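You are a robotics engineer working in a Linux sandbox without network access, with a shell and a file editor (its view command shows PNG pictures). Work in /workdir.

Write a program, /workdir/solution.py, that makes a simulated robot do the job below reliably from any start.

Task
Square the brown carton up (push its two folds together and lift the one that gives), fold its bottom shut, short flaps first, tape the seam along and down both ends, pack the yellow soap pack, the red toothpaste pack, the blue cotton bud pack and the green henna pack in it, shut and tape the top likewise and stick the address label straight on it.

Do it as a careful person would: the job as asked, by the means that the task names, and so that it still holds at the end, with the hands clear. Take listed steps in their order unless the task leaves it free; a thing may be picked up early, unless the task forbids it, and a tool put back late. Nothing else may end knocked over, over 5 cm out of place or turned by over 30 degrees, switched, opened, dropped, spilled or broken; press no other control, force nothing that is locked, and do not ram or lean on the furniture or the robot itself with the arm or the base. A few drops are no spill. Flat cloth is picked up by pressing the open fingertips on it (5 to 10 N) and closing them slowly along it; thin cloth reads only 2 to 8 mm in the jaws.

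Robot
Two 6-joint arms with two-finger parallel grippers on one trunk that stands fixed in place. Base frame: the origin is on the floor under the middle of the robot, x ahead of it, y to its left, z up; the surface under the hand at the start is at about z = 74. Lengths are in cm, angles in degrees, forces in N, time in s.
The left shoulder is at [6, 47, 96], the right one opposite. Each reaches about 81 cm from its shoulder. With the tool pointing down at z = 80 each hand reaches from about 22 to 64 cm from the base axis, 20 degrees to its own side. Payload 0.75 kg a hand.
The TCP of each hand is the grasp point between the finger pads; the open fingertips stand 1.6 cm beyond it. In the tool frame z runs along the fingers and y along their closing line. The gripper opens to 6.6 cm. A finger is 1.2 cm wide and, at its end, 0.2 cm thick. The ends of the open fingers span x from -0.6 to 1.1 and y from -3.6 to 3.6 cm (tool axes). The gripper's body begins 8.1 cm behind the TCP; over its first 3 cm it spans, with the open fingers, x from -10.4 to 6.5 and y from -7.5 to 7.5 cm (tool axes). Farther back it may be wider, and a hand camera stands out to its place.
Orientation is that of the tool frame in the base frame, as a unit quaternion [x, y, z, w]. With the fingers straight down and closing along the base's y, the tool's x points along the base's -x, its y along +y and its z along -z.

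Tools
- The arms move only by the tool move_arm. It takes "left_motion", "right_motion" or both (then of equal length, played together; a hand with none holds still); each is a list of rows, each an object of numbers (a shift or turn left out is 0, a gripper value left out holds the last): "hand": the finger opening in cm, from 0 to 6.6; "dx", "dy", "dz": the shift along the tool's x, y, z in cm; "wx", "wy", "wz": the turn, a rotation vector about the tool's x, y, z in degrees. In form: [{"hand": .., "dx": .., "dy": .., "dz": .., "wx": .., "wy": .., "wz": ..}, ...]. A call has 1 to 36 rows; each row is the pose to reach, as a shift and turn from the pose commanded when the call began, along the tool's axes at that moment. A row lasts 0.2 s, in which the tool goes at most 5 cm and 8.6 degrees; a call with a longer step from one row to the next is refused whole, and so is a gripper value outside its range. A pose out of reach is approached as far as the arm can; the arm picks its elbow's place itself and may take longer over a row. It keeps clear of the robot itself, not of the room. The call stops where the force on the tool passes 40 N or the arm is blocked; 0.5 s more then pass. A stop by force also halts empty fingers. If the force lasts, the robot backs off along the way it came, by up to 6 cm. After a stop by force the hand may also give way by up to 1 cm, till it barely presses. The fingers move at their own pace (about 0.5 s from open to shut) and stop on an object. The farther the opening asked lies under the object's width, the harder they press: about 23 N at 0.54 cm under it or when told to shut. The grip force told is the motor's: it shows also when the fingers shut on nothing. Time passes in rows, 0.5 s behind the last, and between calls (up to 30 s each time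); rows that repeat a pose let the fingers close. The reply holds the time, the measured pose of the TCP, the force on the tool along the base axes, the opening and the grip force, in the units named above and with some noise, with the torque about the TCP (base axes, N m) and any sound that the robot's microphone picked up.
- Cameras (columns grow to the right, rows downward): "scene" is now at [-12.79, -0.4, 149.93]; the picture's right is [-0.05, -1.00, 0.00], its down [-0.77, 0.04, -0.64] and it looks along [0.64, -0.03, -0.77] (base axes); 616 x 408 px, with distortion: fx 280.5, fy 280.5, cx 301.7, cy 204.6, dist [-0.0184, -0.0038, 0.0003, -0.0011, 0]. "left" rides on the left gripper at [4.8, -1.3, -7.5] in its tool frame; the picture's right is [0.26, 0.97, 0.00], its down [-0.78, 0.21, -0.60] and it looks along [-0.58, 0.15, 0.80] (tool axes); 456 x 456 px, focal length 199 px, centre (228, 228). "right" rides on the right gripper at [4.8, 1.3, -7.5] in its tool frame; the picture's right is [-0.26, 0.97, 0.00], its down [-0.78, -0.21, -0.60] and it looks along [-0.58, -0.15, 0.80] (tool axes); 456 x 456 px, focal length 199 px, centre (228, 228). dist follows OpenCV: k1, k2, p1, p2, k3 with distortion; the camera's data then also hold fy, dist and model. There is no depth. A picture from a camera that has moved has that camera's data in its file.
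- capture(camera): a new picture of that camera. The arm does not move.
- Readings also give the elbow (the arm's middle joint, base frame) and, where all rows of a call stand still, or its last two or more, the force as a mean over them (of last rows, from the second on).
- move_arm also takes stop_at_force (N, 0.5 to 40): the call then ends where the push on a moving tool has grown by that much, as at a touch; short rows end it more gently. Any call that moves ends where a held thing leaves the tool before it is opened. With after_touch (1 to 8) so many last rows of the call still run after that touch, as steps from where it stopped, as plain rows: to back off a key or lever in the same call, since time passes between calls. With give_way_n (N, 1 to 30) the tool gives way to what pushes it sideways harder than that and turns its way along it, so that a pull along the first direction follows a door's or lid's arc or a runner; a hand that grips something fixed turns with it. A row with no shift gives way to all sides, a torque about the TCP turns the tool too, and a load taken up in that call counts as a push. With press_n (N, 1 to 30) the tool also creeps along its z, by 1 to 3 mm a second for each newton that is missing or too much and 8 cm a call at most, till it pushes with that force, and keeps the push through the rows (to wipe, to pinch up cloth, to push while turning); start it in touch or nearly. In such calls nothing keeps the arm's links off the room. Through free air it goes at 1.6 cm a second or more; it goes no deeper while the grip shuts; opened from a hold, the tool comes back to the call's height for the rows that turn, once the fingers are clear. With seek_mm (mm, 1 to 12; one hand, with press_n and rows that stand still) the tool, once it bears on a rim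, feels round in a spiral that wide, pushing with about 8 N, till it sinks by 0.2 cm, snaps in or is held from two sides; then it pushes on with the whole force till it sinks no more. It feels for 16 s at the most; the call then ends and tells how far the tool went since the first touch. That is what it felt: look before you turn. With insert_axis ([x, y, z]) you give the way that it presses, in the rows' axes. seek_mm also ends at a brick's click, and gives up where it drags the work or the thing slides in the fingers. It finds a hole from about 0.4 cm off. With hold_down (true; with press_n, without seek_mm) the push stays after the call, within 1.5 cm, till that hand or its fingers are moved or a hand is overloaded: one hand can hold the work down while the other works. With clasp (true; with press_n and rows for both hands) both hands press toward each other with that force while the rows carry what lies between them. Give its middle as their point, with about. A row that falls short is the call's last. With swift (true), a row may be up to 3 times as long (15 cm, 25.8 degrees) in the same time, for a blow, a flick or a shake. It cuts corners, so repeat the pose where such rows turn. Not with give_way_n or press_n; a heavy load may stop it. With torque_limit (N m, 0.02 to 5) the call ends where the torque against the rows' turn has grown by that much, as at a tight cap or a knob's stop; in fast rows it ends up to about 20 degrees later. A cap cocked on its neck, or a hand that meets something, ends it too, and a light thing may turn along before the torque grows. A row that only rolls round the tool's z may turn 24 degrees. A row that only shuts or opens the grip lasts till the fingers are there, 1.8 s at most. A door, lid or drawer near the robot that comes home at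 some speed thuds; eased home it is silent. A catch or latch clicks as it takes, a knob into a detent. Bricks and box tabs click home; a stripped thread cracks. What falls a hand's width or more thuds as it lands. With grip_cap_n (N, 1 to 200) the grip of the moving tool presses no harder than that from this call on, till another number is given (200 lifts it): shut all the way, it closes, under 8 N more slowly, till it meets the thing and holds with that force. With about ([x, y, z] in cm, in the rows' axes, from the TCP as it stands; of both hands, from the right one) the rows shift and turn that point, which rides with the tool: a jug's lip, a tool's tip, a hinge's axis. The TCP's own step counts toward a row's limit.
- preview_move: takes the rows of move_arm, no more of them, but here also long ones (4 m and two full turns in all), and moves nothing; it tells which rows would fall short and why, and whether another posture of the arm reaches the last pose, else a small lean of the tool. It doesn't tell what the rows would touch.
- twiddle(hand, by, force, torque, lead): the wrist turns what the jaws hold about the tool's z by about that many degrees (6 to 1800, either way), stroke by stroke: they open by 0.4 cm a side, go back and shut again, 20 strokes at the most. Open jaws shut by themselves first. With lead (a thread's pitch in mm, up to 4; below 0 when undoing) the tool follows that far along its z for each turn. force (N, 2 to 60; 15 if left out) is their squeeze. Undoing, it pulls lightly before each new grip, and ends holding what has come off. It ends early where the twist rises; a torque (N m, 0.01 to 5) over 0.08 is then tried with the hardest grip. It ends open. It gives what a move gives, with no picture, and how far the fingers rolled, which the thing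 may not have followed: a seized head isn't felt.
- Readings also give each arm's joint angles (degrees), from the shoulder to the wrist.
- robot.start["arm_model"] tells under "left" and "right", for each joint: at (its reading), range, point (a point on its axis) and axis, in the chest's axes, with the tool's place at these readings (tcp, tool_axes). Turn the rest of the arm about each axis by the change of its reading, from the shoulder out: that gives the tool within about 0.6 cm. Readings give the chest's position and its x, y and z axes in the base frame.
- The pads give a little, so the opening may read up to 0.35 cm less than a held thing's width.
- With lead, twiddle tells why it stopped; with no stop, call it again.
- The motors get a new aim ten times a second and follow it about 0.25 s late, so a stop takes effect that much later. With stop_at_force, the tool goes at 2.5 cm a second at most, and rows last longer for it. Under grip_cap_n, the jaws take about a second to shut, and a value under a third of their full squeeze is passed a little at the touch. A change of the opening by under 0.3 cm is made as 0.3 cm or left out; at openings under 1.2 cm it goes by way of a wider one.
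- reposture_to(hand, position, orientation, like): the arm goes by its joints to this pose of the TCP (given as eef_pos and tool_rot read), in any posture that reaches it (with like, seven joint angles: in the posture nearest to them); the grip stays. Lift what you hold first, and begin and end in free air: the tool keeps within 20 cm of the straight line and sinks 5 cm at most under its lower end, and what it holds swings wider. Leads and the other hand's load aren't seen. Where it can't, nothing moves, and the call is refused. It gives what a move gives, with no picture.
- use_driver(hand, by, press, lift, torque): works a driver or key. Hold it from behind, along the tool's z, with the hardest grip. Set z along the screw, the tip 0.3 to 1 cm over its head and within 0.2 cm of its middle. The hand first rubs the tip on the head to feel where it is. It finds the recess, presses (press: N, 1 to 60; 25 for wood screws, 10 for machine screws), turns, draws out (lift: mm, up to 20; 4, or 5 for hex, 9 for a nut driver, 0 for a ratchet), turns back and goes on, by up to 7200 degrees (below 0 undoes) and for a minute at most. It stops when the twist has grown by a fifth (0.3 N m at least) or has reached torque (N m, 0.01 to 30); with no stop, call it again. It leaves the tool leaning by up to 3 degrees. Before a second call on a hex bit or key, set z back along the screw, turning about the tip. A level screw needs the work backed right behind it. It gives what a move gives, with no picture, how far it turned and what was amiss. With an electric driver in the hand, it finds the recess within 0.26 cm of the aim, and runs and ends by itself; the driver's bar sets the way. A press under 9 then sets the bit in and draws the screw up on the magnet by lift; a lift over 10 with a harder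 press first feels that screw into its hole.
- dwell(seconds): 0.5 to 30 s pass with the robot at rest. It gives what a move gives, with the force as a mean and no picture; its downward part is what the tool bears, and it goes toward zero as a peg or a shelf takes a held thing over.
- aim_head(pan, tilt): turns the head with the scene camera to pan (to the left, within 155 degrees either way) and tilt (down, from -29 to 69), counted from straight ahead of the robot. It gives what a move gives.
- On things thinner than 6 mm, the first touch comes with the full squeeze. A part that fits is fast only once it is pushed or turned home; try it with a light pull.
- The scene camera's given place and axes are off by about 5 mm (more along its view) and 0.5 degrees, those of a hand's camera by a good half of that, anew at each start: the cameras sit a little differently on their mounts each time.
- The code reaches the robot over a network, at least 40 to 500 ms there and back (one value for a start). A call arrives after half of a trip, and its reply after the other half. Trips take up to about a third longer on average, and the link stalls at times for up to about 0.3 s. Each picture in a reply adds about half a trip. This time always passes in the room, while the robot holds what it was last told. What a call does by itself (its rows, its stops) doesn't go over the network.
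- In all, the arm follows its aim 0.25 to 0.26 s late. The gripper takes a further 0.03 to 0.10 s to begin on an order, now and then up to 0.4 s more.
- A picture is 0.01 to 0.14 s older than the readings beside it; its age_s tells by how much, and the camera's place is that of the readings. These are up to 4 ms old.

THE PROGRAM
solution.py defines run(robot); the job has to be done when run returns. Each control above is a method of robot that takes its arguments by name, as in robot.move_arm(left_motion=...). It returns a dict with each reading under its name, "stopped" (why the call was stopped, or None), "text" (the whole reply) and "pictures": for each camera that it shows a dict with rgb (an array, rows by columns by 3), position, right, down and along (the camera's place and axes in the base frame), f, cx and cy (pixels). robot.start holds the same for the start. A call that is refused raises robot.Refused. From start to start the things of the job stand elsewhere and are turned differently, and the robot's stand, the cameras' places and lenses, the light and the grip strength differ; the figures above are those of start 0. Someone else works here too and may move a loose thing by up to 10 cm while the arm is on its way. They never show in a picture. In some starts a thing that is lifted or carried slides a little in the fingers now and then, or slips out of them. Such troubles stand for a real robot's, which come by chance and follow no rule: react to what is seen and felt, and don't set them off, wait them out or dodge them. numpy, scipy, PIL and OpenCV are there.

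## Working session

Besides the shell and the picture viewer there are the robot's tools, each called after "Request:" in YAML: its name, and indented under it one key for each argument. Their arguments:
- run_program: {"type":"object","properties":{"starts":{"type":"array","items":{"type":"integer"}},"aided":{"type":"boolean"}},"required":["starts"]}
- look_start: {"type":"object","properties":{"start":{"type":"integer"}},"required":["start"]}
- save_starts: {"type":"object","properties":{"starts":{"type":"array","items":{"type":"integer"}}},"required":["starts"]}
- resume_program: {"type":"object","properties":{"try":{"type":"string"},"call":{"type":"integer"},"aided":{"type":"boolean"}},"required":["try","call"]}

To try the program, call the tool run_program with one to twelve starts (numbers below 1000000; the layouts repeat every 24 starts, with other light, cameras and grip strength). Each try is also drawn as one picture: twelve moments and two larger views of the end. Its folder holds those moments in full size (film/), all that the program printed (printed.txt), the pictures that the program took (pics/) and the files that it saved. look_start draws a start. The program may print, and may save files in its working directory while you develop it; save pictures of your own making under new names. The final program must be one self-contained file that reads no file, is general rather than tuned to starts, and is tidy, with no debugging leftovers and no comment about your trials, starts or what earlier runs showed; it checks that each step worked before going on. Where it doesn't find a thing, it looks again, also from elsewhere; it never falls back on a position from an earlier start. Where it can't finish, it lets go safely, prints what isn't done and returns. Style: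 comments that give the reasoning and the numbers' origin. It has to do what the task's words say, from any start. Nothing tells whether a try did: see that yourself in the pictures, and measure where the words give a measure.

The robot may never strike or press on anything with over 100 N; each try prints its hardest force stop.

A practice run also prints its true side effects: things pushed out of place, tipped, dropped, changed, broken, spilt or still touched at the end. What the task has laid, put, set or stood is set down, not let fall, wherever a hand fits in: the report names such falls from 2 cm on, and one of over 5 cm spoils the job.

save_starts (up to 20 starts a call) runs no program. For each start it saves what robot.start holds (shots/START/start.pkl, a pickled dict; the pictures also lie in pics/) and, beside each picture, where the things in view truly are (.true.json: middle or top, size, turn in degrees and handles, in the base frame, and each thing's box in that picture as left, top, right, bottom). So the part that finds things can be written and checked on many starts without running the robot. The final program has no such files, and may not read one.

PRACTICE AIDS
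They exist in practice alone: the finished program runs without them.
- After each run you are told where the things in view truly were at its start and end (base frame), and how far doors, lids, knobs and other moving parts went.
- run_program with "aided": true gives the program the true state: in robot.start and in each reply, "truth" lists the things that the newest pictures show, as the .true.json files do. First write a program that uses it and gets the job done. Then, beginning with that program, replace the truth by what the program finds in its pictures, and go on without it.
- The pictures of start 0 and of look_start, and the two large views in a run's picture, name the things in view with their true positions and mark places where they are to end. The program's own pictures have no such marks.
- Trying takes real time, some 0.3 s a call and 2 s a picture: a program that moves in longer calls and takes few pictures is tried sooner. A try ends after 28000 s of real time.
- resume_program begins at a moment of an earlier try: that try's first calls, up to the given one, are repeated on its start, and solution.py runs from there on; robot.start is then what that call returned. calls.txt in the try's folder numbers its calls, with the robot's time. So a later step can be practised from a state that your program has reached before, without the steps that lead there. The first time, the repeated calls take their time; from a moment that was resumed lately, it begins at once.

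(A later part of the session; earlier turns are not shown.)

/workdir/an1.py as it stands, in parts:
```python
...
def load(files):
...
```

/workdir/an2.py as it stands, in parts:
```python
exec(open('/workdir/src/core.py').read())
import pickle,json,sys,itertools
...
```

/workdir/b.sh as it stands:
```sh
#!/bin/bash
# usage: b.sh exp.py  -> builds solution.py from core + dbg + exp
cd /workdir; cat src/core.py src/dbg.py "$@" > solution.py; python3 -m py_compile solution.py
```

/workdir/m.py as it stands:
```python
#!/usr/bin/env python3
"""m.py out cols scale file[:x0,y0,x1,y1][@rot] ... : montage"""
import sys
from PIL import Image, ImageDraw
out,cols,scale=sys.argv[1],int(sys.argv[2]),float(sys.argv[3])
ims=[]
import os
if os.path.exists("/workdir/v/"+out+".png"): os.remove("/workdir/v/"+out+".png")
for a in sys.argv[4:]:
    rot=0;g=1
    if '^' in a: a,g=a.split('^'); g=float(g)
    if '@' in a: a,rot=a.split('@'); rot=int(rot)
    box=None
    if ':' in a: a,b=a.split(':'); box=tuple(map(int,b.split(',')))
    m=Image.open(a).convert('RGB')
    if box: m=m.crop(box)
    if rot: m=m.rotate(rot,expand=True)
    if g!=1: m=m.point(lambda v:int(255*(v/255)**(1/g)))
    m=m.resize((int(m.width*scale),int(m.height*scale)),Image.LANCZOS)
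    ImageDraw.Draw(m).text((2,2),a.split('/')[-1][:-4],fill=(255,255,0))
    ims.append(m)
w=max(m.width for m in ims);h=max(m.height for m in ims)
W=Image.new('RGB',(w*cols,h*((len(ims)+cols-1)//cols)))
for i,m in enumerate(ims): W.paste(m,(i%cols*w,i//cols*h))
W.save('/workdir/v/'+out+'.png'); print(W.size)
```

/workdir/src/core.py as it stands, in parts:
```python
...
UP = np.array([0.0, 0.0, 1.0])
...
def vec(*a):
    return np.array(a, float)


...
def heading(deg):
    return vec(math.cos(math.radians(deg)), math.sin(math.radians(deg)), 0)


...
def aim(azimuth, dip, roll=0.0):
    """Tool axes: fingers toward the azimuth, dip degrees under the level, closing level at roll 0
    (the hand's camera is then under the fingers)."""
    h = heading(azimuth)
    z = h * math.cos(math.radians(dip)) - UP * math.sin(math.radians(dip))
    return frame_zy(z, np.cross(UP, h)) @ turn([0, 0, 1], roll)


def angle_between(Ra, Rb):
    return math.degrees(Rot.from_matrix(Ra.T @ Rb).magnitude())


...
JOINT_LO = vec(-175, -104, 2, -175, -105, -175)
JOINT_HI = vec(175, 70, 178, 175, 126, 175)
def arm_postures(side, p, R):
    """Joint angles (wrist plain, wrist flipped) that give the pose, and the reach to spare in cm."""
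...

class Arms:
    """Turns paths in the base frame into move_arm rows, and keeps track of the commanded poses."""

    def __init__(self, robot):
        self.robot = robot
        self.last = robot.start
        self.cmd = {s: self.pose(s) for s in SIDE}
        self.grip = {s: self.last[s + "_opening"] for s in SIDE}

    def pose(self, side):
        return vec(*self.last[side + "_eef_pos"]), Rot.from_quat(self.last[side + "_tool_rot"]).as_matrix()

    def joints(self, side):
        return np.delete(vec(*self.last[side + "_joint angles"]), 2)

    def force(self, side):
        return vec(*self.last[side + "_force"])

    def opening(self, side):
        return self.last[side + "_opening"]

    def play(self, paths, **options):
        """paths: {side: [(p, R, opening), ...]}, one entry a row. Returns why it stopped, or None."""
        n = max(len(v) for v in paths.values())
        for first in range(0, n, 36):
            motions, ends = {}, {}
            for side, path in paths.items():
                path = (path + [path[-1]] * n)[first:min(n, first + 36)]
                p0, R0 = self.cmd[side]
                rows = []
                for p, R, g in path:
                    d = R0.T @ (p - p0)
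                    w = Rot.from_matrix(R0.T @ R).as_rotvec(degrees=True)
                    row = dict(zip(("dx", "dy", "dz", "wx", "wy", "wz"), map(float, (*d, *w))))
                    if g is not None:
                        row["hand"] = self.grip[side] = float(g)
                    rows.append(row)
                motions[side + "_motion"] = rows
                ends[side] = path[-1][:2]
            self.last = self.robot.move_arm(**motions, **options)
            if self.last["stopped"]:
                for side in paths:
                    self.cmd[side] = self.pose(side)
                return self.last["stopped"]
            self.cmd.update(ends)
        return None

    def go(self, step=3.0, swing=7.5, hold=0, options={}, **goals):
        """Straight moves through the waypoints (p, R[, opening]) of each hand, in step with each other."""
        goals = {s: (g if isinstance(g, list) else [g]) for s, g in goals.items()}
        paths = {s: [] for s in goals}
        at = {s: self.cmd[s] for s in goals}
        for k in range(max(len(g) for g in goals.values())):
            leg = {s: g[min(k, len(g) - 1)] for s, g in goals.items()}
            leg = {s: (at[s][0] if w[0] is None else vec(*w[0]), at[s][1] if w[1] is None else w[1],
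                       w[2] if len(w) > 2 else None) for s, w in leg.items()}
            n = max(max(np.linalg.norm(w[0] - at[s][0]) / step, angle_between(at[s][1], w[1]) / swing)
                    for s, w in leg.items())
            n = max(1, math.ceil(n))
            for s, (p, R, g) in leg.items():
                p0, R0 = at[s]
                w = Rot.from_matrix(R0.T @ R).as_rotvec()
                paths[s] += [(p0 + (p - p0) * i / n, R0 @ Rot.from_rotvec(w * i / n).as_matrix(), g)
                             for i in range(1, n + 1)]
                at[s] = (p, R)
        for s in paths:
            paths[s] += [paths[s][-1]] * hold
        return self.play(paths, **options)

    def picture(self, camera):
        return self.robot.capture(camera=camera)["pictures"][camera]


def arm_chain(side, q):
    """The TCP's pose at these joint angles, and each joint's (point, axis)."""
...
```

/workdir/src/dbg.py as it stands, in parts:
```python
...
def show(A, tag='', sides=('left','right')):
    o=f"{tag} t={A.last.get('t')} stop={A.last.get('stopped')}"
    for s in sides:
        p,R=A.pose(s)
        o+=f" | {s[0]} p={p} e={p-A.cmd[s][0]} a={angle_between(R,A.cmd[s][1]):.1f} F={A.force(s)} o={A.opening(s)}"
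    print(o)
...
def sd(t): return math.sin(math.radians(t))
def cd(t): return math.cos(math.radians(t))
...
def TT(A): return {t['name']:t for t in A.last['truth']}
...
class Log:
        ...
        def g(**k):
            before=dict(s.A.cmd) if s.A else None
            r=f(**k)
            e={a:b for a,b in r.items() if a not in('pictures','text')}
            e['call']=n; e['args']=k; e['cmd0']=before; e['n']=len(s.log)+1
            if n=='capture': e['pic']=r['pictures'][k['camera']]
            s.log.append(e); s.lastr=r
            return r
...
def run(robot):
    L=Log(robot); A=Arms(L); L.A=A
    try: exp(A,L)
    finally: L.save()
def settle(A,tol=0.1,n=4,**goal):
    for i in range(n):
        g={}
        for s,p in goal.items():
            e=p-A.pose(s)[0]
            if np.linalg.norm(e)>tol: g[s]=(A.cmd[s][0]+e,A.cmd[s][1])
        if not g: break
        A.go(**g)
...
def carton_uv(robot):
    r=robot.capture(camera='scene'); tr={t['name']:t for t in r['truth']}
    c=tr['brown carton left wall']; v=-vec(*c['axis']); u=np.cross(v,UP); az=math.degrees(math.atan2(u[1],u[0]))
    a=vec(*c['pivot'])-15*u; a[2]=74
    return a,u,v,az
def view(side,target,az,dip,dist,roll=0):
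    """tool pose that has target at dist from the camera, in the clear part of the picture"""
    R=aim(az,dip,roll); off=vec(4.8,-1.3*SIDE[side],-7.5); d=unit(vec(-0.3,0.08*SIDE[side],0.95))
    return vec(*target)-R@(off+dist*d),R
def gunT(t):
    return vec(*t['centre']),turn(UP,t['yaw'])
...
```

View /workdir/v/b.png

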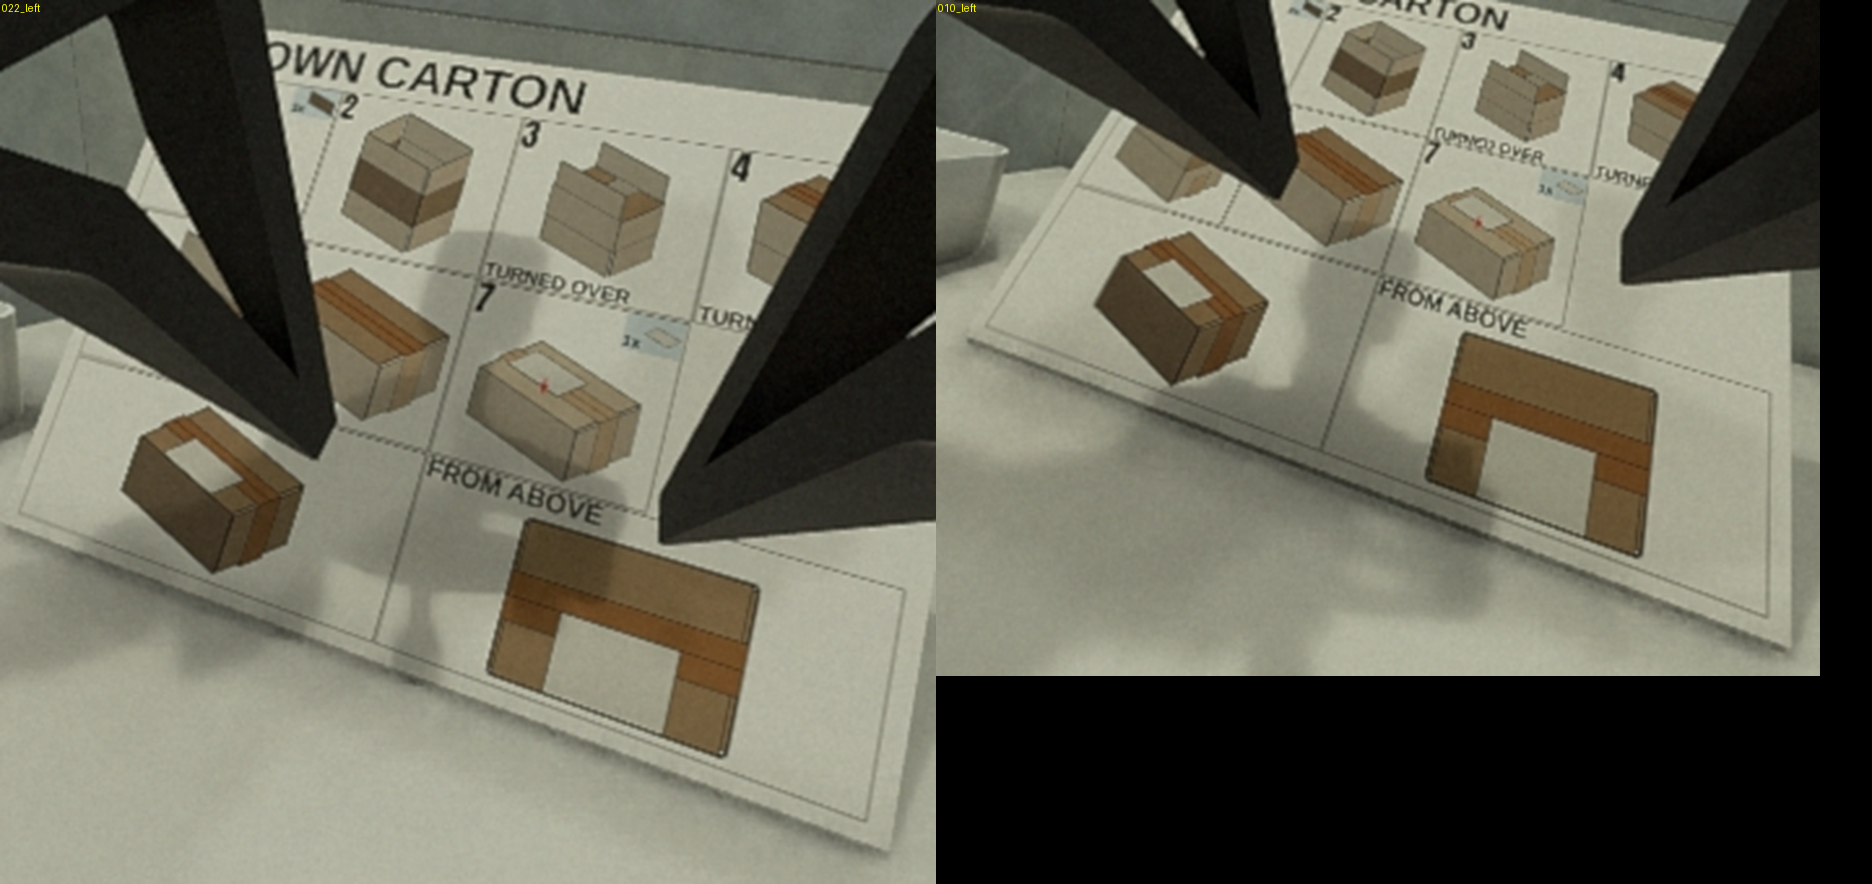

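```bash
cd /workdir && python3 - <<'E'
s=open('src/core.py').read()
old=s[s.index("            self.last = self.robot.move_arm(**motions, **options)"):s.index("    def go(self")]
new='''            self.last = self.robot.move_arm(**motions, **options)
            why = self.last["stopped"] or next((k for k in self.last if "out of reach" in k), None)
            if why:
                for side in paths:
                    self.cmd[side] = self.pose(side)
                return why
            self.cmd.update(ends)
        return None

    def travel(self, **goals):
        """Through free air by the joints, so that the wrist never has to spin round a straight line."""
        paths = {}
        for side, goal in goals.items():
            q0 = posture(side, *self.cmd[side], near=self.joints(side), margin=-10)
            path = []
            for p, R, *g in goal if isinstance(goal, list) else [goal]:
                q1 = posture(side, vec(*p), R, near=q0)
                fine = [arm_chain(side, q0 + (q1 - q0) * k)[:2] for k in np.linspace(0, 1, 21)]
                n = max(max(np.linalg.norm(a[0] - b[0]) / 4.0, angle_between(a[1], b[1]) / 8.0)
                        for a, b in zip(fine, fine[1:])) * 20
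                n = max(1, math.ceil(max(n, np.abs(q1 - q0).max() / 12)))
                path += [(*arm_chain(side, q0 + (q1 - q0) * i / n)[:2], g[0] if g else None) for i in range(1, n + 1)]
                q0 = q1
            paths[side] = path
        return self.play(paths)

'''
s=s.replace(old,new)
s=s.replace('''class Arms:''','''def posture(side, p, R, near=None, margin=0.0):
    """The joint angles for a pose that lie nearest to the given ones, within the joints' ranges."""
    both, spare = arm_postures(side, p, R)
    fit = [q for q in both if (q > JOINT_LO + margin).all() and (q < JOINT_HI - margin).all()]
    if spare < min(margin, 0) or not fit:
        raise OutOfReach(f"the {side} hand can't reach {np.round(p)}")
    return fit[0] if near is None else min(fit, key=lambda q: np.abs(q - near).sum())


class OutOfReach(Exception):
    pass


class Arms:''')
open('src/core.py','w').write(s)
E
cat > exp/gunlib.py <<'E'
ROLLER=vec(14.2,-4.7,0)
def gun_axes(daz,al):
    d=heading(daz); X=-cd(al)*d-sd(al)*UP; Y=-sd(al)*d+cd(al)*UP
    return np.c_[X,Y,np.cross(X,Y)]
def gun_tool(roller,daz,al,delta,gx,gz=-0.3):
    G=gun_axes(daz,al)
    return vec(*roller)+G@(vec(gx,-1.8,gz)-ROLLER), G@aim(0,delta)
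E
cat > t1.py <<'E'
exec(open('src/core.py').read()); exec(open('src/dbg.py').read()); exec(open('exp/gunlib.py').read())
for delta in (35,50):
  for daz in (150,165,180):
    print(delta,daz)
    for rol,al in (((55,-15,76),60),((55,-15,76),90),((42,-12,76),60),((42,-12,76),120),((42,-12,76),20)):
        p,R=gun_tool(rol,daz,al,delta,-5)
        q,sp=arm_postures('right',p,R); print('  ',rol,al,p,q[0],round(sp,1))
  for x in (39,52):
    q,sp=arm_postures('right',vec(x-5,-36,77.4),aim(0,delta)); print('grasp',q[0],sp)
E
python3 t1.py
```

```text
35 150
   (55, -15, 76) 60 [ 49.  -11.2  94.1] [  44.8   20.1   97.4  -37.    24.  -175.9] 16.3
   (55, -15, 76) 90 [ 57.7 -16.2  95.2] [ 24.4  32.6  70.   25.5  50.7 132.8] 7.8
   (42, -12, 76) 60 [36.  -8.2 94.1] [  62.5   11.4  110.7  -54.9   32.  -145.9] 21.4
   (42, -12, 76) 120 [ 52.6 -17.8  91.2] [ 17.5  36.3  75.8  48.9  66.2 127.1] 9.4
   (42, -12, 76) 20 [27.4 -3.2 85.3] [  86.8   40.1  103.7  -88.    71.1 -116.2] 18.7
35 165
   (55, -15, 76) 60 [ 48.2 -12.9  94.1] [ 38.8  16.3 103.4   1.9  15.5 132.5] 18.6
   (55, -15, 76) 90 [ 57.9 -15.5  95.2] [ 22.7  38.4  59.6  30.8  62.5 117.9] 5.3
   (42, -12, 76) 60 [35.2 -9.9 94.1] [  56.9    5.7  118.8  -46.    17.1 -167.9] 24.8
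   (42, -12, 76) 120 [ 53.8 -14.8  91.2] [ 19.8  49.1  51.9  45.3  82.7 126.8] 3.8
   (42, -12, 76) 20 [25.6 -7.3 85.3] [  86.9   31.6  125.1 -106.5   65.4 -101.5] 27.5
35 180
   (55, -15, 76) 60 [ 47.9 -14.7  94.1] [ 31.7  15.4 104.8  43.6  23.3  77.1] 19.1
   (55, -15, 76) 90 [ 57.9 -14.7  95.2] [ 21.9  46.8  44.4  33.2  76.7 107.5] 2.5
   (42, -12, 76) 60 [ 34.9 -11.7  94.1] [ 49.    2.4 123.2  21.8  10.5 109.5] 26.7
   (42, -12, 76) 120 [ 54.1 -11.7  91.2] [ 22.9  70.1  11.3  45.4 105.  132.4] -1.3
   (42, -12, 76) 20 [ 24.9 -11.7  85.3] [  81.5   25.9  143.3 -132.3   66.3  -86.5] 36.0
grasp [  43.4   31.4  157.6 -140.3   61.8 -173. ] 43.06518222329588
grasp [  24.1   32.   136.4 -151.6   44.6  173.3] 32.690758728124656
50 150
   (55, -15, 76) 60 [ 49.  -11.2  94.1] [  40.8   18.1  107.5 -119.5    3.4  -95.4] 20.1
   (55, -15, 76) 90 [ 57.7 -16.2  95.2] [ 21.7  28.7  83.7  52.4  36.8 107.1] 11.7
   (42, -12, 76) 60 [36.  -8.2 94.1] [  59.7    8.9  121.7 -103.5   19.1  -99.8] 26.0
   (42, -12, 76) 120 [ 52.6 -17.8  91.2] [ 15.9  32.   90.2  68.7  55.  108.7] 13.8
   (42, -12, 76) 20 [27.4 -3.2 85.3] [  84.9   37.2  115.4 -108.4   66.5 -101.1] 23.3
50 165
   (55, -15, 76) 60 [ 48.2 -12.9  94.1] [ 33.2  16.5 110.1  94.3  15.8  37.6] 21.2
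   (55, -15, 76) 90 [ 57.9 -15.5  95.2] [19.3 35.2 72.4 52.7 52.8 98.3] 8.4
   (42, -12, 76) 60 [35.2 -9.9 94.1] [ 51.5   4.8 127.5 176.    8.5 -33.5] 28.6
   (42, -12, 76) 120 [ 53.8 -14.8  91.2] [ 17.4  42.9  69.9  60.7  69.9 112.5] 7.8
   (42, -12, 76) 20 [25.6 -7.3 85.3] [  81.9   30.9  134.  -131.3   67.   -85.9] 31.6
50 180
   (55, -15, 76) 60 [ 47.9 -14.7  94.1] [ 25.6  18.  107.6  80.6  34.   37.9] 20.2
   (55, -15, 76) 90 [ 57.9 -14.7  95.2] [18.1 43.9 56.5 51.  69.5 93.6] 4.7
   (42, -12, 76) 60 [ 34.9 -11.7  94.1] [ 41.6   3.9 128.7 105.2  21.8  21.8] 29.1
   (42, -12, 76) 120 [ 54.1 -11.7  91.2] [ 20.1  57.4  41.9  56.2  87.  117.8] 2.2
   (42, -12, 76) 20 [ 24.9 -11.7  85.3] [  71.    28.1  148.6 -160.4   74.2  -75.6] 38.5
grasp [  36.    18.6  154.7 -138.5   34.8  173.1] 41.577347251750446
grasp [  21.3   26.   131.  -137.2   20.1  155.6] 30.185078476272455
```

```bash
cd /workdir && python3 - <<'E'
import json
for i in range(20):
    T={t['name']:t for t in json.load(open(f'shots/{i}/pics/000_scene.true.json'))['things']}
    f=lambda n:(T[n]['centre'][:2],T[n].get('yaw')) if n in T else None
    print(i,'C',f('brown carton'),'G',f('red tape gun'),'L',f('address label'),'B',f('beige parts board'),'M',f('black parts board'))
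E
cat > exp/e5.py <<'E'
def gun_grasp(A,robot,delta,gx):
    A.travel(right=view('right',(42,-34,80.6),0,105,22)); r=robot.capture(camera='right'); g={t['name']:t for t in r['truth']}['red tape gun']
    c,G=gunT(g)
    R=aim(g['yaw'],delta); p=c+G@vec(gx,-1.8,-0.3)
    A.travel(right=(p+12*UP,R,5)); A.go(right=(p-0.4*UP,R,5)); settle(A,0.15,3,right=p); show(A,sides=['right'])
    A.go(right=(None,None,0),hold=3); show(A,sides=['right'])
    A.go(step=1,right=(p+15*UP,R)); show(A,sides=['right']); A.picture('right'); print(TT(A).get('red tape gun'))
def exp(A,robot):
    robot.aim_head(pan=0,tilt=48)
    A.travel(left=((35,30,100),aim(-60,70)),right=((35,-34,95),aim(0,80)))
    a,u,v,az=carton_uv(robot); c=a+20*u; print(c)
    de,gx=50,-5
    gun_grasp(A,robot,de,gx)
    def T(x,z,al): return gun_tool(c+vec(x,0,z),180,al,de,gx)
    A.travel(right=T(6,10,75)); show(A,sides=['right']); print(A.joints('right'))
    A.travel(left=view('left',c+vec(0,0,3),-90,25,20,roll=180)); show(A,sides=['left'])
    def look(tag):
        A.picture('left'); g=TT(A).get('red tape gun'); print(tag,A.last['stopped'],A.pose('right')[0]-A.cmd['right'][0],A.force('right'),A.opening('right'),g and (g['centre'],g['yaw'],g['tilt']),[n for n in TT(A) if 'tape' in n])
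    A.go(right=T(6,4,75)); look('above'); A.picture('scene')
    A.go(step=0.5,right=T(6,1.0,75)); look('down')
    A.go(step=0.5,right=T(1,1.0,75)); look('r1')
    A.go(step=0.5,right=T(-4,1.0,75)); look('r2');A.picture('scene')
    A.go(step=0.5,right=T(-4,6,75)); look('up')
    A.go(step=0.5,right=T(-4,12,75)); look('up2');A.picture('scene')
E
./b.sh exp/gunlib.py exp/e5.py
```

```text
0 C ([39.5, 2.9], -87.0) G None L ([41.5, -48.3], -94.0) B ([38.8, 25.8], -90.0) M None
1 C ([45.1, 6.3], -80.0) G None L ([53.6, -48.1], -96.0) B ([51.4, 30.1], -90.0) M None
2 C ([42.7, 1.5], -90.0) G None L ([47.3, -48.0], -90.0) B ([43.8, 25.8], -90.0) M None
3 C ([43.7, 5.0], -81.0) G ([52.1, -34.0], -3.0) L ([55.0, -48.0], -93.0) B ([51.6, 30.1], -90.0) M None
4 C None G ([50.7, -32.6], 8.0) L ([56.2, -45.8], -82.0) B ([50.1, 29.8], -92.0) M None
5 C ([45.8, 5.7], -76.0) G None L ([55.3, -46.7], -85.0) B ([51.3, 30.0], -90.0) M None
6 C ([42.7, 2.2], -83.0) G None L ([46.1, -46.7], -90.0) B ([43.8, 25.8], -90.0) M None
7 C None G ([44.1, -34.4], 2.0) L ([48.2, -48.1], -88.0) B ([43.8, 25.8], -90.0) M None
8 C ([46.0, 2.0], -93.0) G None L ([46.4, -48.4], -90.0) B ([43.8, 25.8], -90.0) M None
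9 C ([44.8, 6.8], -91.0) G None L ([52.7, -47.1], -99.0) B ([48.8, 30.8], -90.0) M None
10 C ([43.6, 6.1], -76.0) G None L ([53.3, -45.7], -92.0) B ([48.8, 30.8], -90.0) M None
11 C ([37.0, 5.7], -87.0) G None L ([44.4, -47.0], -92.0) B ([40.1, 29.3], -91.0) M None
12 C ([38.3, 0.5], -63.0) G None L ([47.4, -50.4], -86.0) B ([43.8, 25.8], -90.0) M None
13 C ([41.3, 5.4], -84.0) G None L ([48.9, -46.7], -76.0) B ([38.2, 29.7], -88.0) M None
14 C ([48.6, 6.9], -88.0) G None L ([54.8, -47.4], -83.0) B ([50.1, 30.3], -92.0) M None
15 C ([41.4, 1.0], -99.0) G None L ([47.2, -48.6], -95.0) B ([43.8, 25.8], -90.0) M None
16 C ([48.8, 4.1], -100.0) G None L ([57.4, -49.4], -93.0) B ([46.1, 36.2], -4.0) M None
17 C ([37.0, 6.1], -97.0) G None L ([43.9, -46.1], -94.0) B ([38.8, 30.8], -90.0) M None
18 C ([47.6, 5.7], -100.0) G None L ([55.3, -45.7], -83.0) B ([51.1, 29.6], -89.0) M None
19 C None G None L ([52.3, -48.0], -90.0) B None M None
```

Request:
run_program:
  starts: [2]
  aided: true

```text
start 2: the program ran to its end; ended at 46 s after 30 calls; force stops 0; side effects: pk gun is still touched; picture: runs/015_start2/film.png
truly, at the start (base frame, cm): brown carton middle [42.7, 1.5, 74.2], turned -90.0 degrees; yellow soap pack middle [35.3, 21.8, 76.4], turned 0.0 degrees; brown carton inside top [38.5, 1.5, 81.8], turned -90.0 degrees; red toothpaste pack middle [37.6, 30.8, 76.4], turned 0.0 degrees; blue cotton bud pack middle [52.8, 30.8, 76.6], turned 0.0 degrees; green henna pack middle [50.3, 21.8, 76.5], turned 0.0 degrees; address label middle [47.3, -48.0, 82.3], turned -90.0 degrees; beige parts board middle [43.8, 25.8, 74.4], turned -90.0 degrees; brown carton back bottom flap middle [34.1, -13.5, 75.1], turned to 0.0 degrees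 (shut 90.0, open 0.0); brown carton back wall middle [42.7, -13.5, 75.1], turned to 178.0 degrees (shut 90.0, open 0.0); brown carton front bottom flap middle [34.1, 1.5, 74.2], turned to 0.0 degrees (shut 90.0, open 0.0); brown carton left bottom flap middle [34.5, 5.0, 74.8], turned to 0.0 degrees (shut 90.0, open 0.0); brown carton left wall middle [42.7, 5.0, 74.8], turned to 2.0 degrees (shut 90.0, open 0.0); brown carton back top flap middle [51.4, -13.5, 75.1], turned to 0.0 degrees (shut 90.0, open 0.0); brown carton front top flap middle [51.4, 1.5, 74.2], turned to 0.0 degrees (shut 90.0, open 0.0); brown carton left top flap middle [51.0, 5.0, 74.8], turned to 0.0 degrees (shut 90.0, open 0.0)
truly, at the end (base frame, cm): brown carton middle [42.7, 1.5, 74.2], turned -90.0 degrees; yellow soap pack middle [35.3, 21.8, 76.4], turned 0.0 degrees; brown carton inside top [38.5, 1.5, 81.8], turned -90.0 degrees; red toothpaste pack middle [37.6, 30.8, 76.4], turned 0.0 degrees; blue cotton bud pack middle [52.8, 30.8, 76.6], turned 0.0 degrees; green henna pack middle [50.3, 21.8, 76.5], turned 0.0 degrees; address label middle [47.3, -48.0, 82.3], turned -90.0 degrees; brown carton left wall middle [42.7, 5.0, 74.8], turned to 2.0 degrees (shut 90.0, open 0.0); red tape gun middle [39.4, -8.2, 98.7], turned -6.0 degrees; brown carton left bottom flap middle [34.5, 5.0, 74.8], turned to 0.0 degrees (shut 90.0, open 0.0); brown carton front bottom flap middle [34.1, 1.5, 74.2], turned to 0.0 degrees (shut 90.0, open 0.0); brown carton left top flap middle [51.0, 5.0, 74.8], turned to 0.0 degrees (shut 90.0, open 0.0); brown carton front top flap middle [51.4, 1.5, 74.2], turned to 0.1 degrees (shut 90.0, open 0.0); brown carton back wall middle [42.7, -13.5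, 75.1], turned to 178.0 degrees (shut 90.0, open 0.0); brown carton back bottom flap middle [34.1, -13.5, 75.1], turned to 0.0 degrees (shut 90.0, open 0.0); brown carton back top flap middle [51.4, -13.5, 75.1], turned to 0.4 degrees (shut 90.0, open 0.0)
truly, parts that move: brown carton back bottom flap turns from 90 (shut) to 0 (open) degrees: 0 at the start, 0 to 0 on the way, 0 at the end; brown carton back wall turns from 90 (shut) to 0 (open) degrees: 178 at the start, 178 to 178 on the way, 178 at the end; brown carton front bottom flap turns from 90 (shut) to 0 (open) degrees: 0 at the start, 0 to 0 on the way, 0 at the end; brown carton left bottom flap turns from 90 (shut) to 0 (open) degrees: 0 at the start, 0 to 0 on the way, 0 at the end; brown carton left wall turns from 90 (shut) to 0 (open) degrees: 2 at the start, 2 to 2 on the way, 2 at the end; brown carton back top flap turns from 90 (shut) to 0 (open) degrees: 0 at the start, 0 to 0.5 on the way, 0.4 at the end; brown carton front top flap turns from 90 (shut) to 0 (open) degrees: 0 at the start, 0 to 0.1 on the way, 0.1 at the end; brown carton left top flap turns from 90 (shut) to 0 (open) degrees: 0 at the start, 0 to 0 on the way, 0 at the end
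[42.7 -7.5 74. ]
 t=13.6 stop=None | r p=[ 38.7 -36.1  77.4] e=[0.4 0.8 0.4] a=1.4 F=[4.2 3.4 5.1] o=5.01
 t=15.3 stop=None | r p=[ 38.6 -36.   77.4] e=[0.3 0.8 0.4] a=1.3 F=[1.7 3.3 2.2] o=2.28
 t=19.3 stop=None | r p=[ 38.  -36.4  91.2] e=[-0.7 -0.4 -1.2] a=2.0 F=[  2.5  -0.7 -12.8] o=2.22
{'name': 'red tape gun', 'centre': [43.3, -34.6, 91.4], 'size': [30.7, 12.5, 5.8], 'yaw': 1.0, 'tilt': 4, 'foot_top_z': [87.5, 95.4], 'handles': [[34.0, -36.5, 91.9]]}
 t=23.3 stop=None | r p=[ 46.3  -7.6 102.6] e=[-0.2 -0.4 -0.7] a=1.4 F=[-13.7  -8.1  -4.6] o=2.22
[33.1 18.9 85.2 48.8 47.  91.4]
 t=28.4 stop=None | l p=[43.1  2.7 82.9] e=[ 0.1  0.3 -0. ] a=0.8 F=[-8.3  7.3  5.7] o=6.6
above None [-0.1 -0.2  0. ] [1.4 0.3 2.1] 2.22 ([49.8, -8.2, 92.7], 6.0, 92) ['red tape gun']
down None [0.1 0.4 1.8] [ 1.4  0.2 10.8] 2.22 ([50.1, -7.6, 91.5], 6.0, 93) ['red tape gun']
r1 None [0.7 0.  1.4] [9.7 4.9 8.1] 2.28 ([46.1, -8.1, 91.5], -2.0, 90) ['red tape gun']
r2 None [0.8 0.2 1.4] [8.8 5.2 9.7] 2.28 ([41.2, -8.0, 91.5], -3.0, 89) ['red tape gun']
up None [-0.2 -0.3 -1.8] [  1.2   1.7 -13.1] 2.19 ([39.4, -8.6, 92.8], -8.0, 89) ['red tape gun']
up2 None [-0.1 -0.2 -2. ] [  1.    2.3 -12.2] 2.19 ([39.4, -8.2, 98.7], -6.0, 89) ['red tape gun']
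```

```bash
cd /workdir && ls runs/015_start2/pics/*.png; python3 m.py b 3 1.2 $(ls runs/015_start2/pics/*_left.png | tail -n +2 | sed 's/$/^1.3/')
```

```text
runs/015_start2/pics/000_left.png
runs/015_start2/pics/000_right.png
runs/015_start2/pics/000_scene.png
runs/015_start2/pics/003_scene.png
runs/015_start2/pics/005_right.png
runs/015_start2/pics/015_right.png
runs/015_start2/pics/021_left.png
runs/015_start2/pics/022_scene.png
runs/015_start2/pics/024_left.png
runs/015_start2/pics/027_left.png
runs/015_start2/pics/029_left.png
runs/015_start2/pics/030_scene.png
runs/015_start2/pics/032_left.png
runs/015_start2/pics/035_left.png
runs/015_start2/pics/036_scene.png
(1641, 1094)
```

View /workdir/v/b.png

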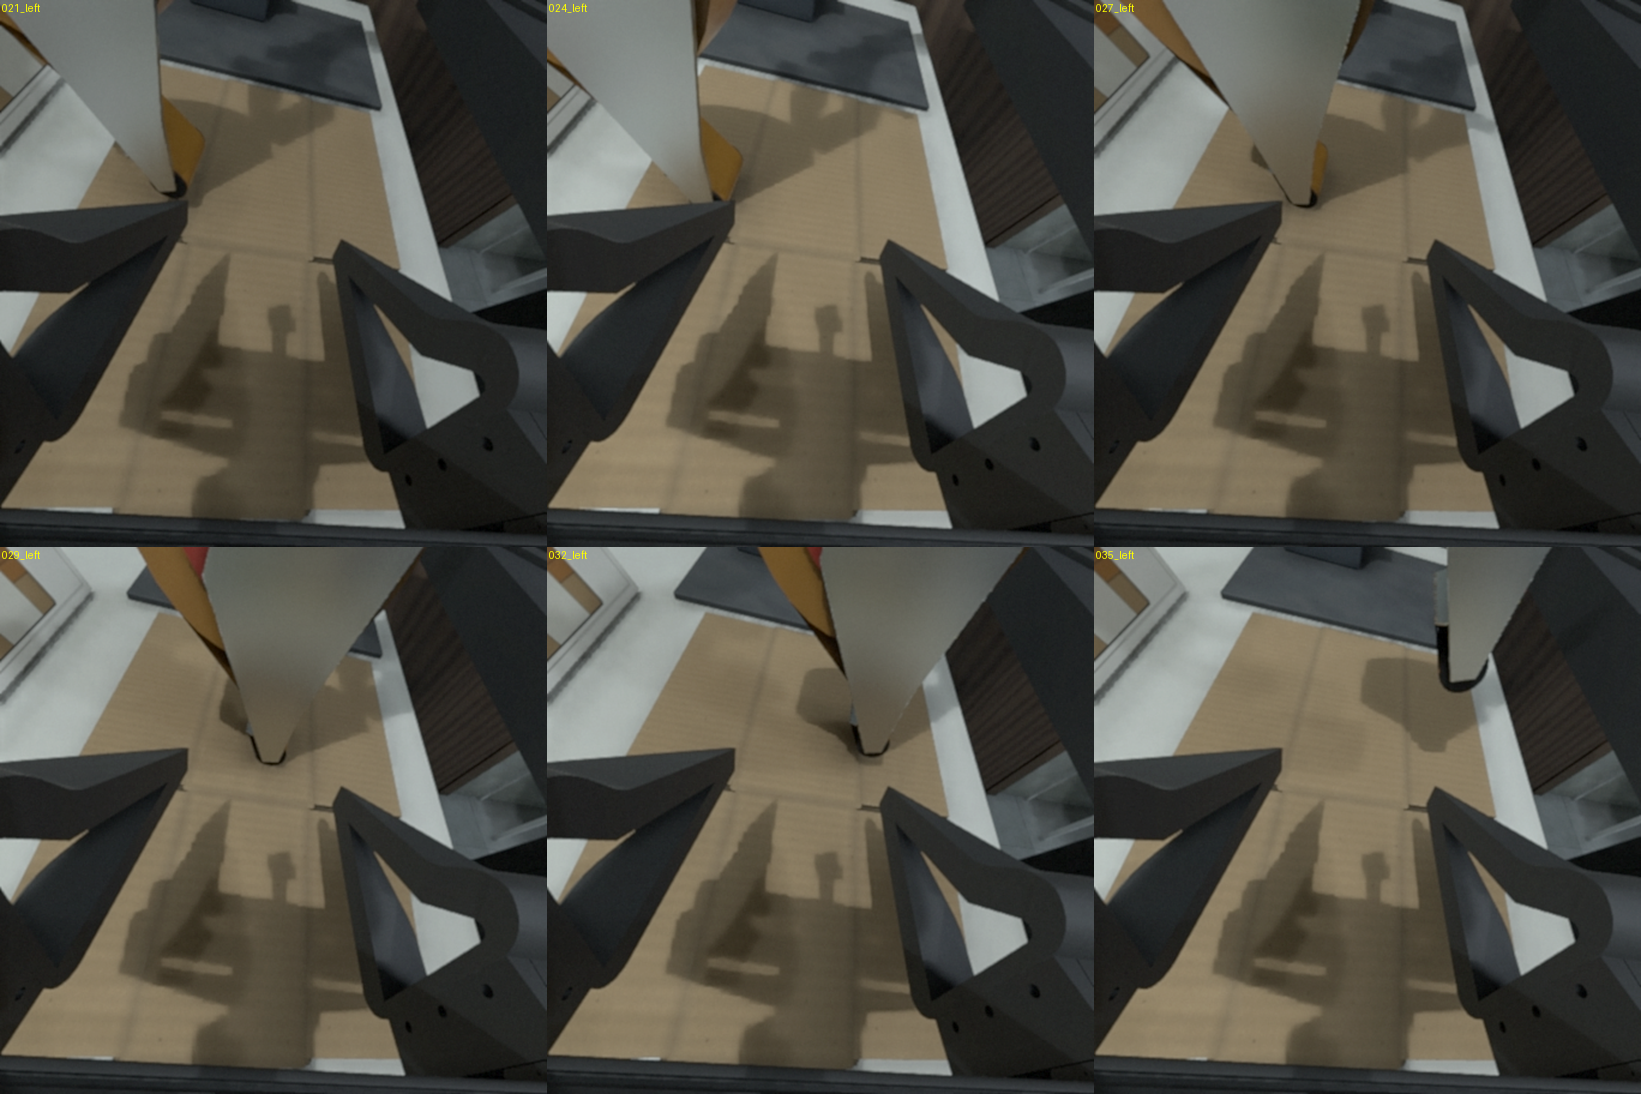

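```bash
cd /workdir && cat runs/015_start2/calls.txt | head -40; cat > rs.py <<'E'
#!/usr/bin/env python3
"""rs.py run call -> writes exp/_rs.py with the commanded state after that call"""
import sys,pickle,glob,numpy as np
d=glob.glob(f'/workdir/runs/{int(sys.argv[1]):03d}_*')[0]; n=int(sys.argv[2])
L=pickle.load(open(d+'/log.pkl','rb'))
base=0
try: base=int(open(d+'/base.txt').read())
except: pass
e=L[n-base]
open('/workdir/exp/_rs.py','w').write(f"RESUME={ {s:(p.tolist(),R.tolist()) for s,(p,R) in e['cmd0'].items()} }\nBASE={n}\nMEMO={e.get('memo')!r}\n")
print(d,[x['call'] for x in L[n-base-1:n-base+1]])
E
python3 - <<'E'
s=open('/workdir/src/dbg.py').read()
s=s.replace("    try: exp(A,L)","    if 'RESUME' in globals():\n        A.cmd={s:(np.array(p),np.array(R)) for s,(p,R) in RESUME.items()}; open('base.txt','w').write(str(BASE))\n    try: exp(A,L)")
open('/workdir/src/dbg.py','w').write(s)
E
cat > exp/e6.py <<'E'
def exp(A,robot):
    c=vec(42.7,-7.5,74); de,gx=50,-5
    def T(x,z,al): return gun_tool(c+vec(x,0,z),180,al,de,gx)
    def look(tag):
        A.picture('left'); g=TT(A).get('red tape gun'); print(tag,A.last['stopped'],A.pose('right')[0]-A.cmd['right'][0],A.force('right'),A.opening('right'),g and (g['centre'],g['yaw'],g['tilt']),[n for n in TT(A) if 'tape' in n],A.last.get('sound'))
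    A.go(step=0.5,right=T(5,-0.5,75)); look('down')
    A.go(step=0.5,right=T(-1,-0.5,75)); look('r1')
    A.go(step=0.5,swing=3,right=T(-1,-0.5,112)); look('tilt')
    A.go(step=0.5,right=T(-6,-0.5,112)); look('r2')
    A.go(step=0.5,right=T(-6,6,100)); look('up')
    A.go(step=0.5,right=T(-6,12,90)); look('up2');A.picture('scene')
    print(A.last['text'][:600])
E
python3 rs.py 15 17
```

```text
1 1.2 s aim_head
2 3.7 s move_arm
3 3.9 s capture
4 5.5 s move_arm
5 5.7 s capture
6 9.2 s move_arm
7 10.9 s move_arm
8 11.8 s move_arm
9 12.7 s move_arm
10 13.6 s move_arm
11 15.3 s move_arm
12 19.3 s move_arm
13 19.5 s capture
14 23.3 s move_arm
15 28.4 s move_arm
16 29.8 s move_arm
17 29.9 s capture
18 30.3 s capture
19 32.3 s move_arm
20 32.5 s capture
21 35.3 s move_arm
22 35.5 s capture
23 38.4 s move_arm
24 38.5 s capture
25 38.9 s capture
26 41.7 s move_arm
27 41.9 s capture
28 45.1 s move_arm
29 45.3 s capture
30 45.6 s capture
/workdir/runs/015_start2 ['capture', 'capture']
```

```bash
cd /workdir && ./b.sh exp/_rs.py exp/gunlib.py exp/e6.py
```

```text
(no output)
```

Request:
resume_program:
  try: "runs/015_start2"
  call: 17
  aided: true

```text
start 2: the program ran to its end; ended at 55 s after 13 calls; force stops 0; side effects: pk gun is still touched; picture: runs/016_start2/film.png
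truly, at the start (base frame, cm): brown carton middle [42.7, 1.5, 74.2], turned -90.0 degrees; yellow soap pack middle [35.3, 21.8, 76.4], turned 0.0 degrees; brown carton inside top [38.5, 1.5, 81.8], turned -90.0 degrees; red toothpaste pack middle [37.6, 30.8, 76.4], turned 0.0 degrees; blue cotton bud pack middle [52.8, 30.8, 76.6], turned 0.0 degrees; green henna pack middle [50.3, 21.8, 76.5], turned 0.0 degrees; address label middle [47.3, -48.0, 82.3], turned -90.0 degrees; beige parts board middle [43.8, 25.8, 74.4], turned -90.0 degrees; brown carton back bottom flap middle [34.1, -13.5, 75.1], turned to 0.0 degrees (shut 90.0, open 0.0); brown carton back wall middle [42.7, -13.5, 75.1], turned to 178.0 degrees (shut 90.0, open 0.0); brown carton front bottom flap middle [34.1, 1.5, 74.2], turned to 0.0 degrees (shut 90.0, open 0.0); brown carton left bottom flap middle [34.5, 5.0, 74.8], turned to 0.0 degrees (shut 90.0, open 0.0); brown carton left wall middle [42.7, 5.0, 74.8], turned to 2.0 degrees (shut 90.0, open 0.0); brown carton back top flap middle [51.4, -13.5, 75.1], turned to 0.0 degrees (shut 90.0, open 0.0); brown carton front top flap middle [51.4, 1.5, 74.2], turned to 0.0 degrees (shut 90.0, open 0.0); brown carton left top flap middle [51.0, 5.0, 74.8], turned to 0.0 degrees (shut 90.0, open 0.0)
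truly, at the end (base frame, cm): brown carton middle [40.7, 0.4, 74.2], turned -98.0 degrees; yellow soap pack middle [35.3, 21.8, 76.4], turned 0.0 degrees; brown carton inside top [36.5, 1.0, 81.8], turned -98.0 degrees; red toothpaste pack middle [37.6, 30.8, 76.4], turned 0.0 degrees; blue cotton bud pack middle [52.8, 30.8, 76.6], turned 0.0 degrees; green henna pack middle [50.3, 21.8, 76.5], turned 0.0 degrees; address label middle [47.3, -48.0, 82.3], turned -90.0 degrees; red tape gun middle [41.5, -8.2, 99.1], turned -134.0 degrees; brown carton left wall middle [41.1, 3.9, 74.8], turned to 2.0 degrees (shut 90.0, open 0.0); brown carton left top flap middle [49.3, 2.8, 74.8], turned to 0.0 degrees (shut 90.0, open 0.0); brown carton front top flap middle [49.2, -0.7, 74.2], turned to 0.2 degrees (shut 90.0, open 0.0); brown carton left bottom flap middle [33.0, 5.0, 74.8], turned to 0.0 degrees (shut 90.0, open 0.0); brown carton front bottom flap middle [32.1, 1.6, 74.2], turned to 0.1 degrees (shut 90.0, open 0.0); brown carton back wall middle [38.6, -14.4, 75.1], turned to 178.0 degrees (shut 90.0, open 0.0); brown carton back top flap middle [47.2, -15.6, 75.1], turned to 0.3 degrees (shut 90.0, open 0.0); brown carton back bottom flap middle [30.1, -13.3, 75.1], turned to 0.0 degrees (shut 90.0, open 0.0)
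truly, parts that move: brown carton back bottom flap turns from 90 (shut) to 0 (open) degrees: 0 at the start, 0 to 0 on the way, 0 at the end; brown carton back wall turns from 90 (shut) to 0 (open) degrees: 178 at the start, 178 to 178 on the way, 178 at the end; brown carton front bottom flap turns from 90 (shut) to 0 (open) degrees: 0 at the start, 0 to 0.1 on the way, 0.1 at the end; brown carton left bottom flap turns from 90 (shut) to 0 (open) degrees: 0 at the start, 0 to 0 on the way, 0 at the end; brown carton left wall turns from 90 (shut) to 0 (open) degrees: 2 at the start, 2 to 2 on the way, 2 at the end; brown carton back top flap turns from 90 (shut) to 0 (open) degrees: 0 at the start, 0 to 0.4 on the way, 0.3 at the end; brown carton front top flap turns from 90 (shut) to 0 (open) degrees: 0 at the start, 0 to 0.2 on the way, 0.2 at the end; brown carton left top flap turns from 90 (shut) to 0 (open) degrees: 0 at the start, 0 to 0 on the way, 0 at the end
down None [0.3 0.9 3.1] [ 4.6  2.9 17.3] 2.19 ([49.4, -7.2, 91.4], 1.0, 91) ['red tape gun'] None
r1 None [0.8 0.4 2. ] [ 8.9  5.4 10.3] 2.52 ([44.9, -7.7, 91.3], -2.0, 87) ['red tape gun'] None
tilt None [-0.4  0.2 -0.3] [-21.5  -9.5  -0.9] 2.43 ([50.3, -8.5, 85.6], -160.0, 78) ['red tape gun'] None
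r2 None [ 0.7 -0.6 -0.6] [20.5  8.4 -2.4] 2.43 ([46.3, -9.3, 85.4], -162.0, 77) ['red tape gun'] None
up None [ 0.1 -0.1 -1.6] [16.5 10.  -6.8] 2.19 ([43.9, -8.1, 91.9], -166.0, 86) ['red tape gun'] None
up2 None [ 0.2 -0.1 -1.5] [13.8  9.  -4.4] 2.19 ([41.5, -8.2, 99.1], -134.0, 87) ['red tape gun'] None
t: 54.3
left_eef_pos: [43.24, 2.5, 82.93]
left_tool_rot: [-0.597, 0.598, -0.381, -0.376]
left_force: [-2.3, 0.7, 1.9]
left_wrist_torque: [0.02, 0.04, -0.06]
left_opening: 6.6
left_finger_force: 0.1
left_joint angles: [35.5, 44.1, 0.0, 93.0, 97.5, 47.7, 47.9]
left_elbow: [26.5, 32.39, 113.41]
right_eef_pos: [39.84, -7.32, 103.66]
right_tool_rot: [0.648, 0.639, 0.282, -0.303]
right_force: [13.8, 9.0, -4.4]
right_wrist_torque: [0.08, 0.28, 0.14]
right_opening: 2.19
right_finger_force: 23.2
right_joint angles: [35.7, 13.9, 0.0, 89.5, 49.2, 55.7, 105.2]
right_elbow: [16.5, -39.4, 123.7]
right joint
```

```bash
cd /workdir && python3 m.py b 3 1.0 $(ls runs/016_start2/pics/*_left.png | tail -n 6 | sed 's/$/^1.3/')
```

```text
(1368, 912)
```

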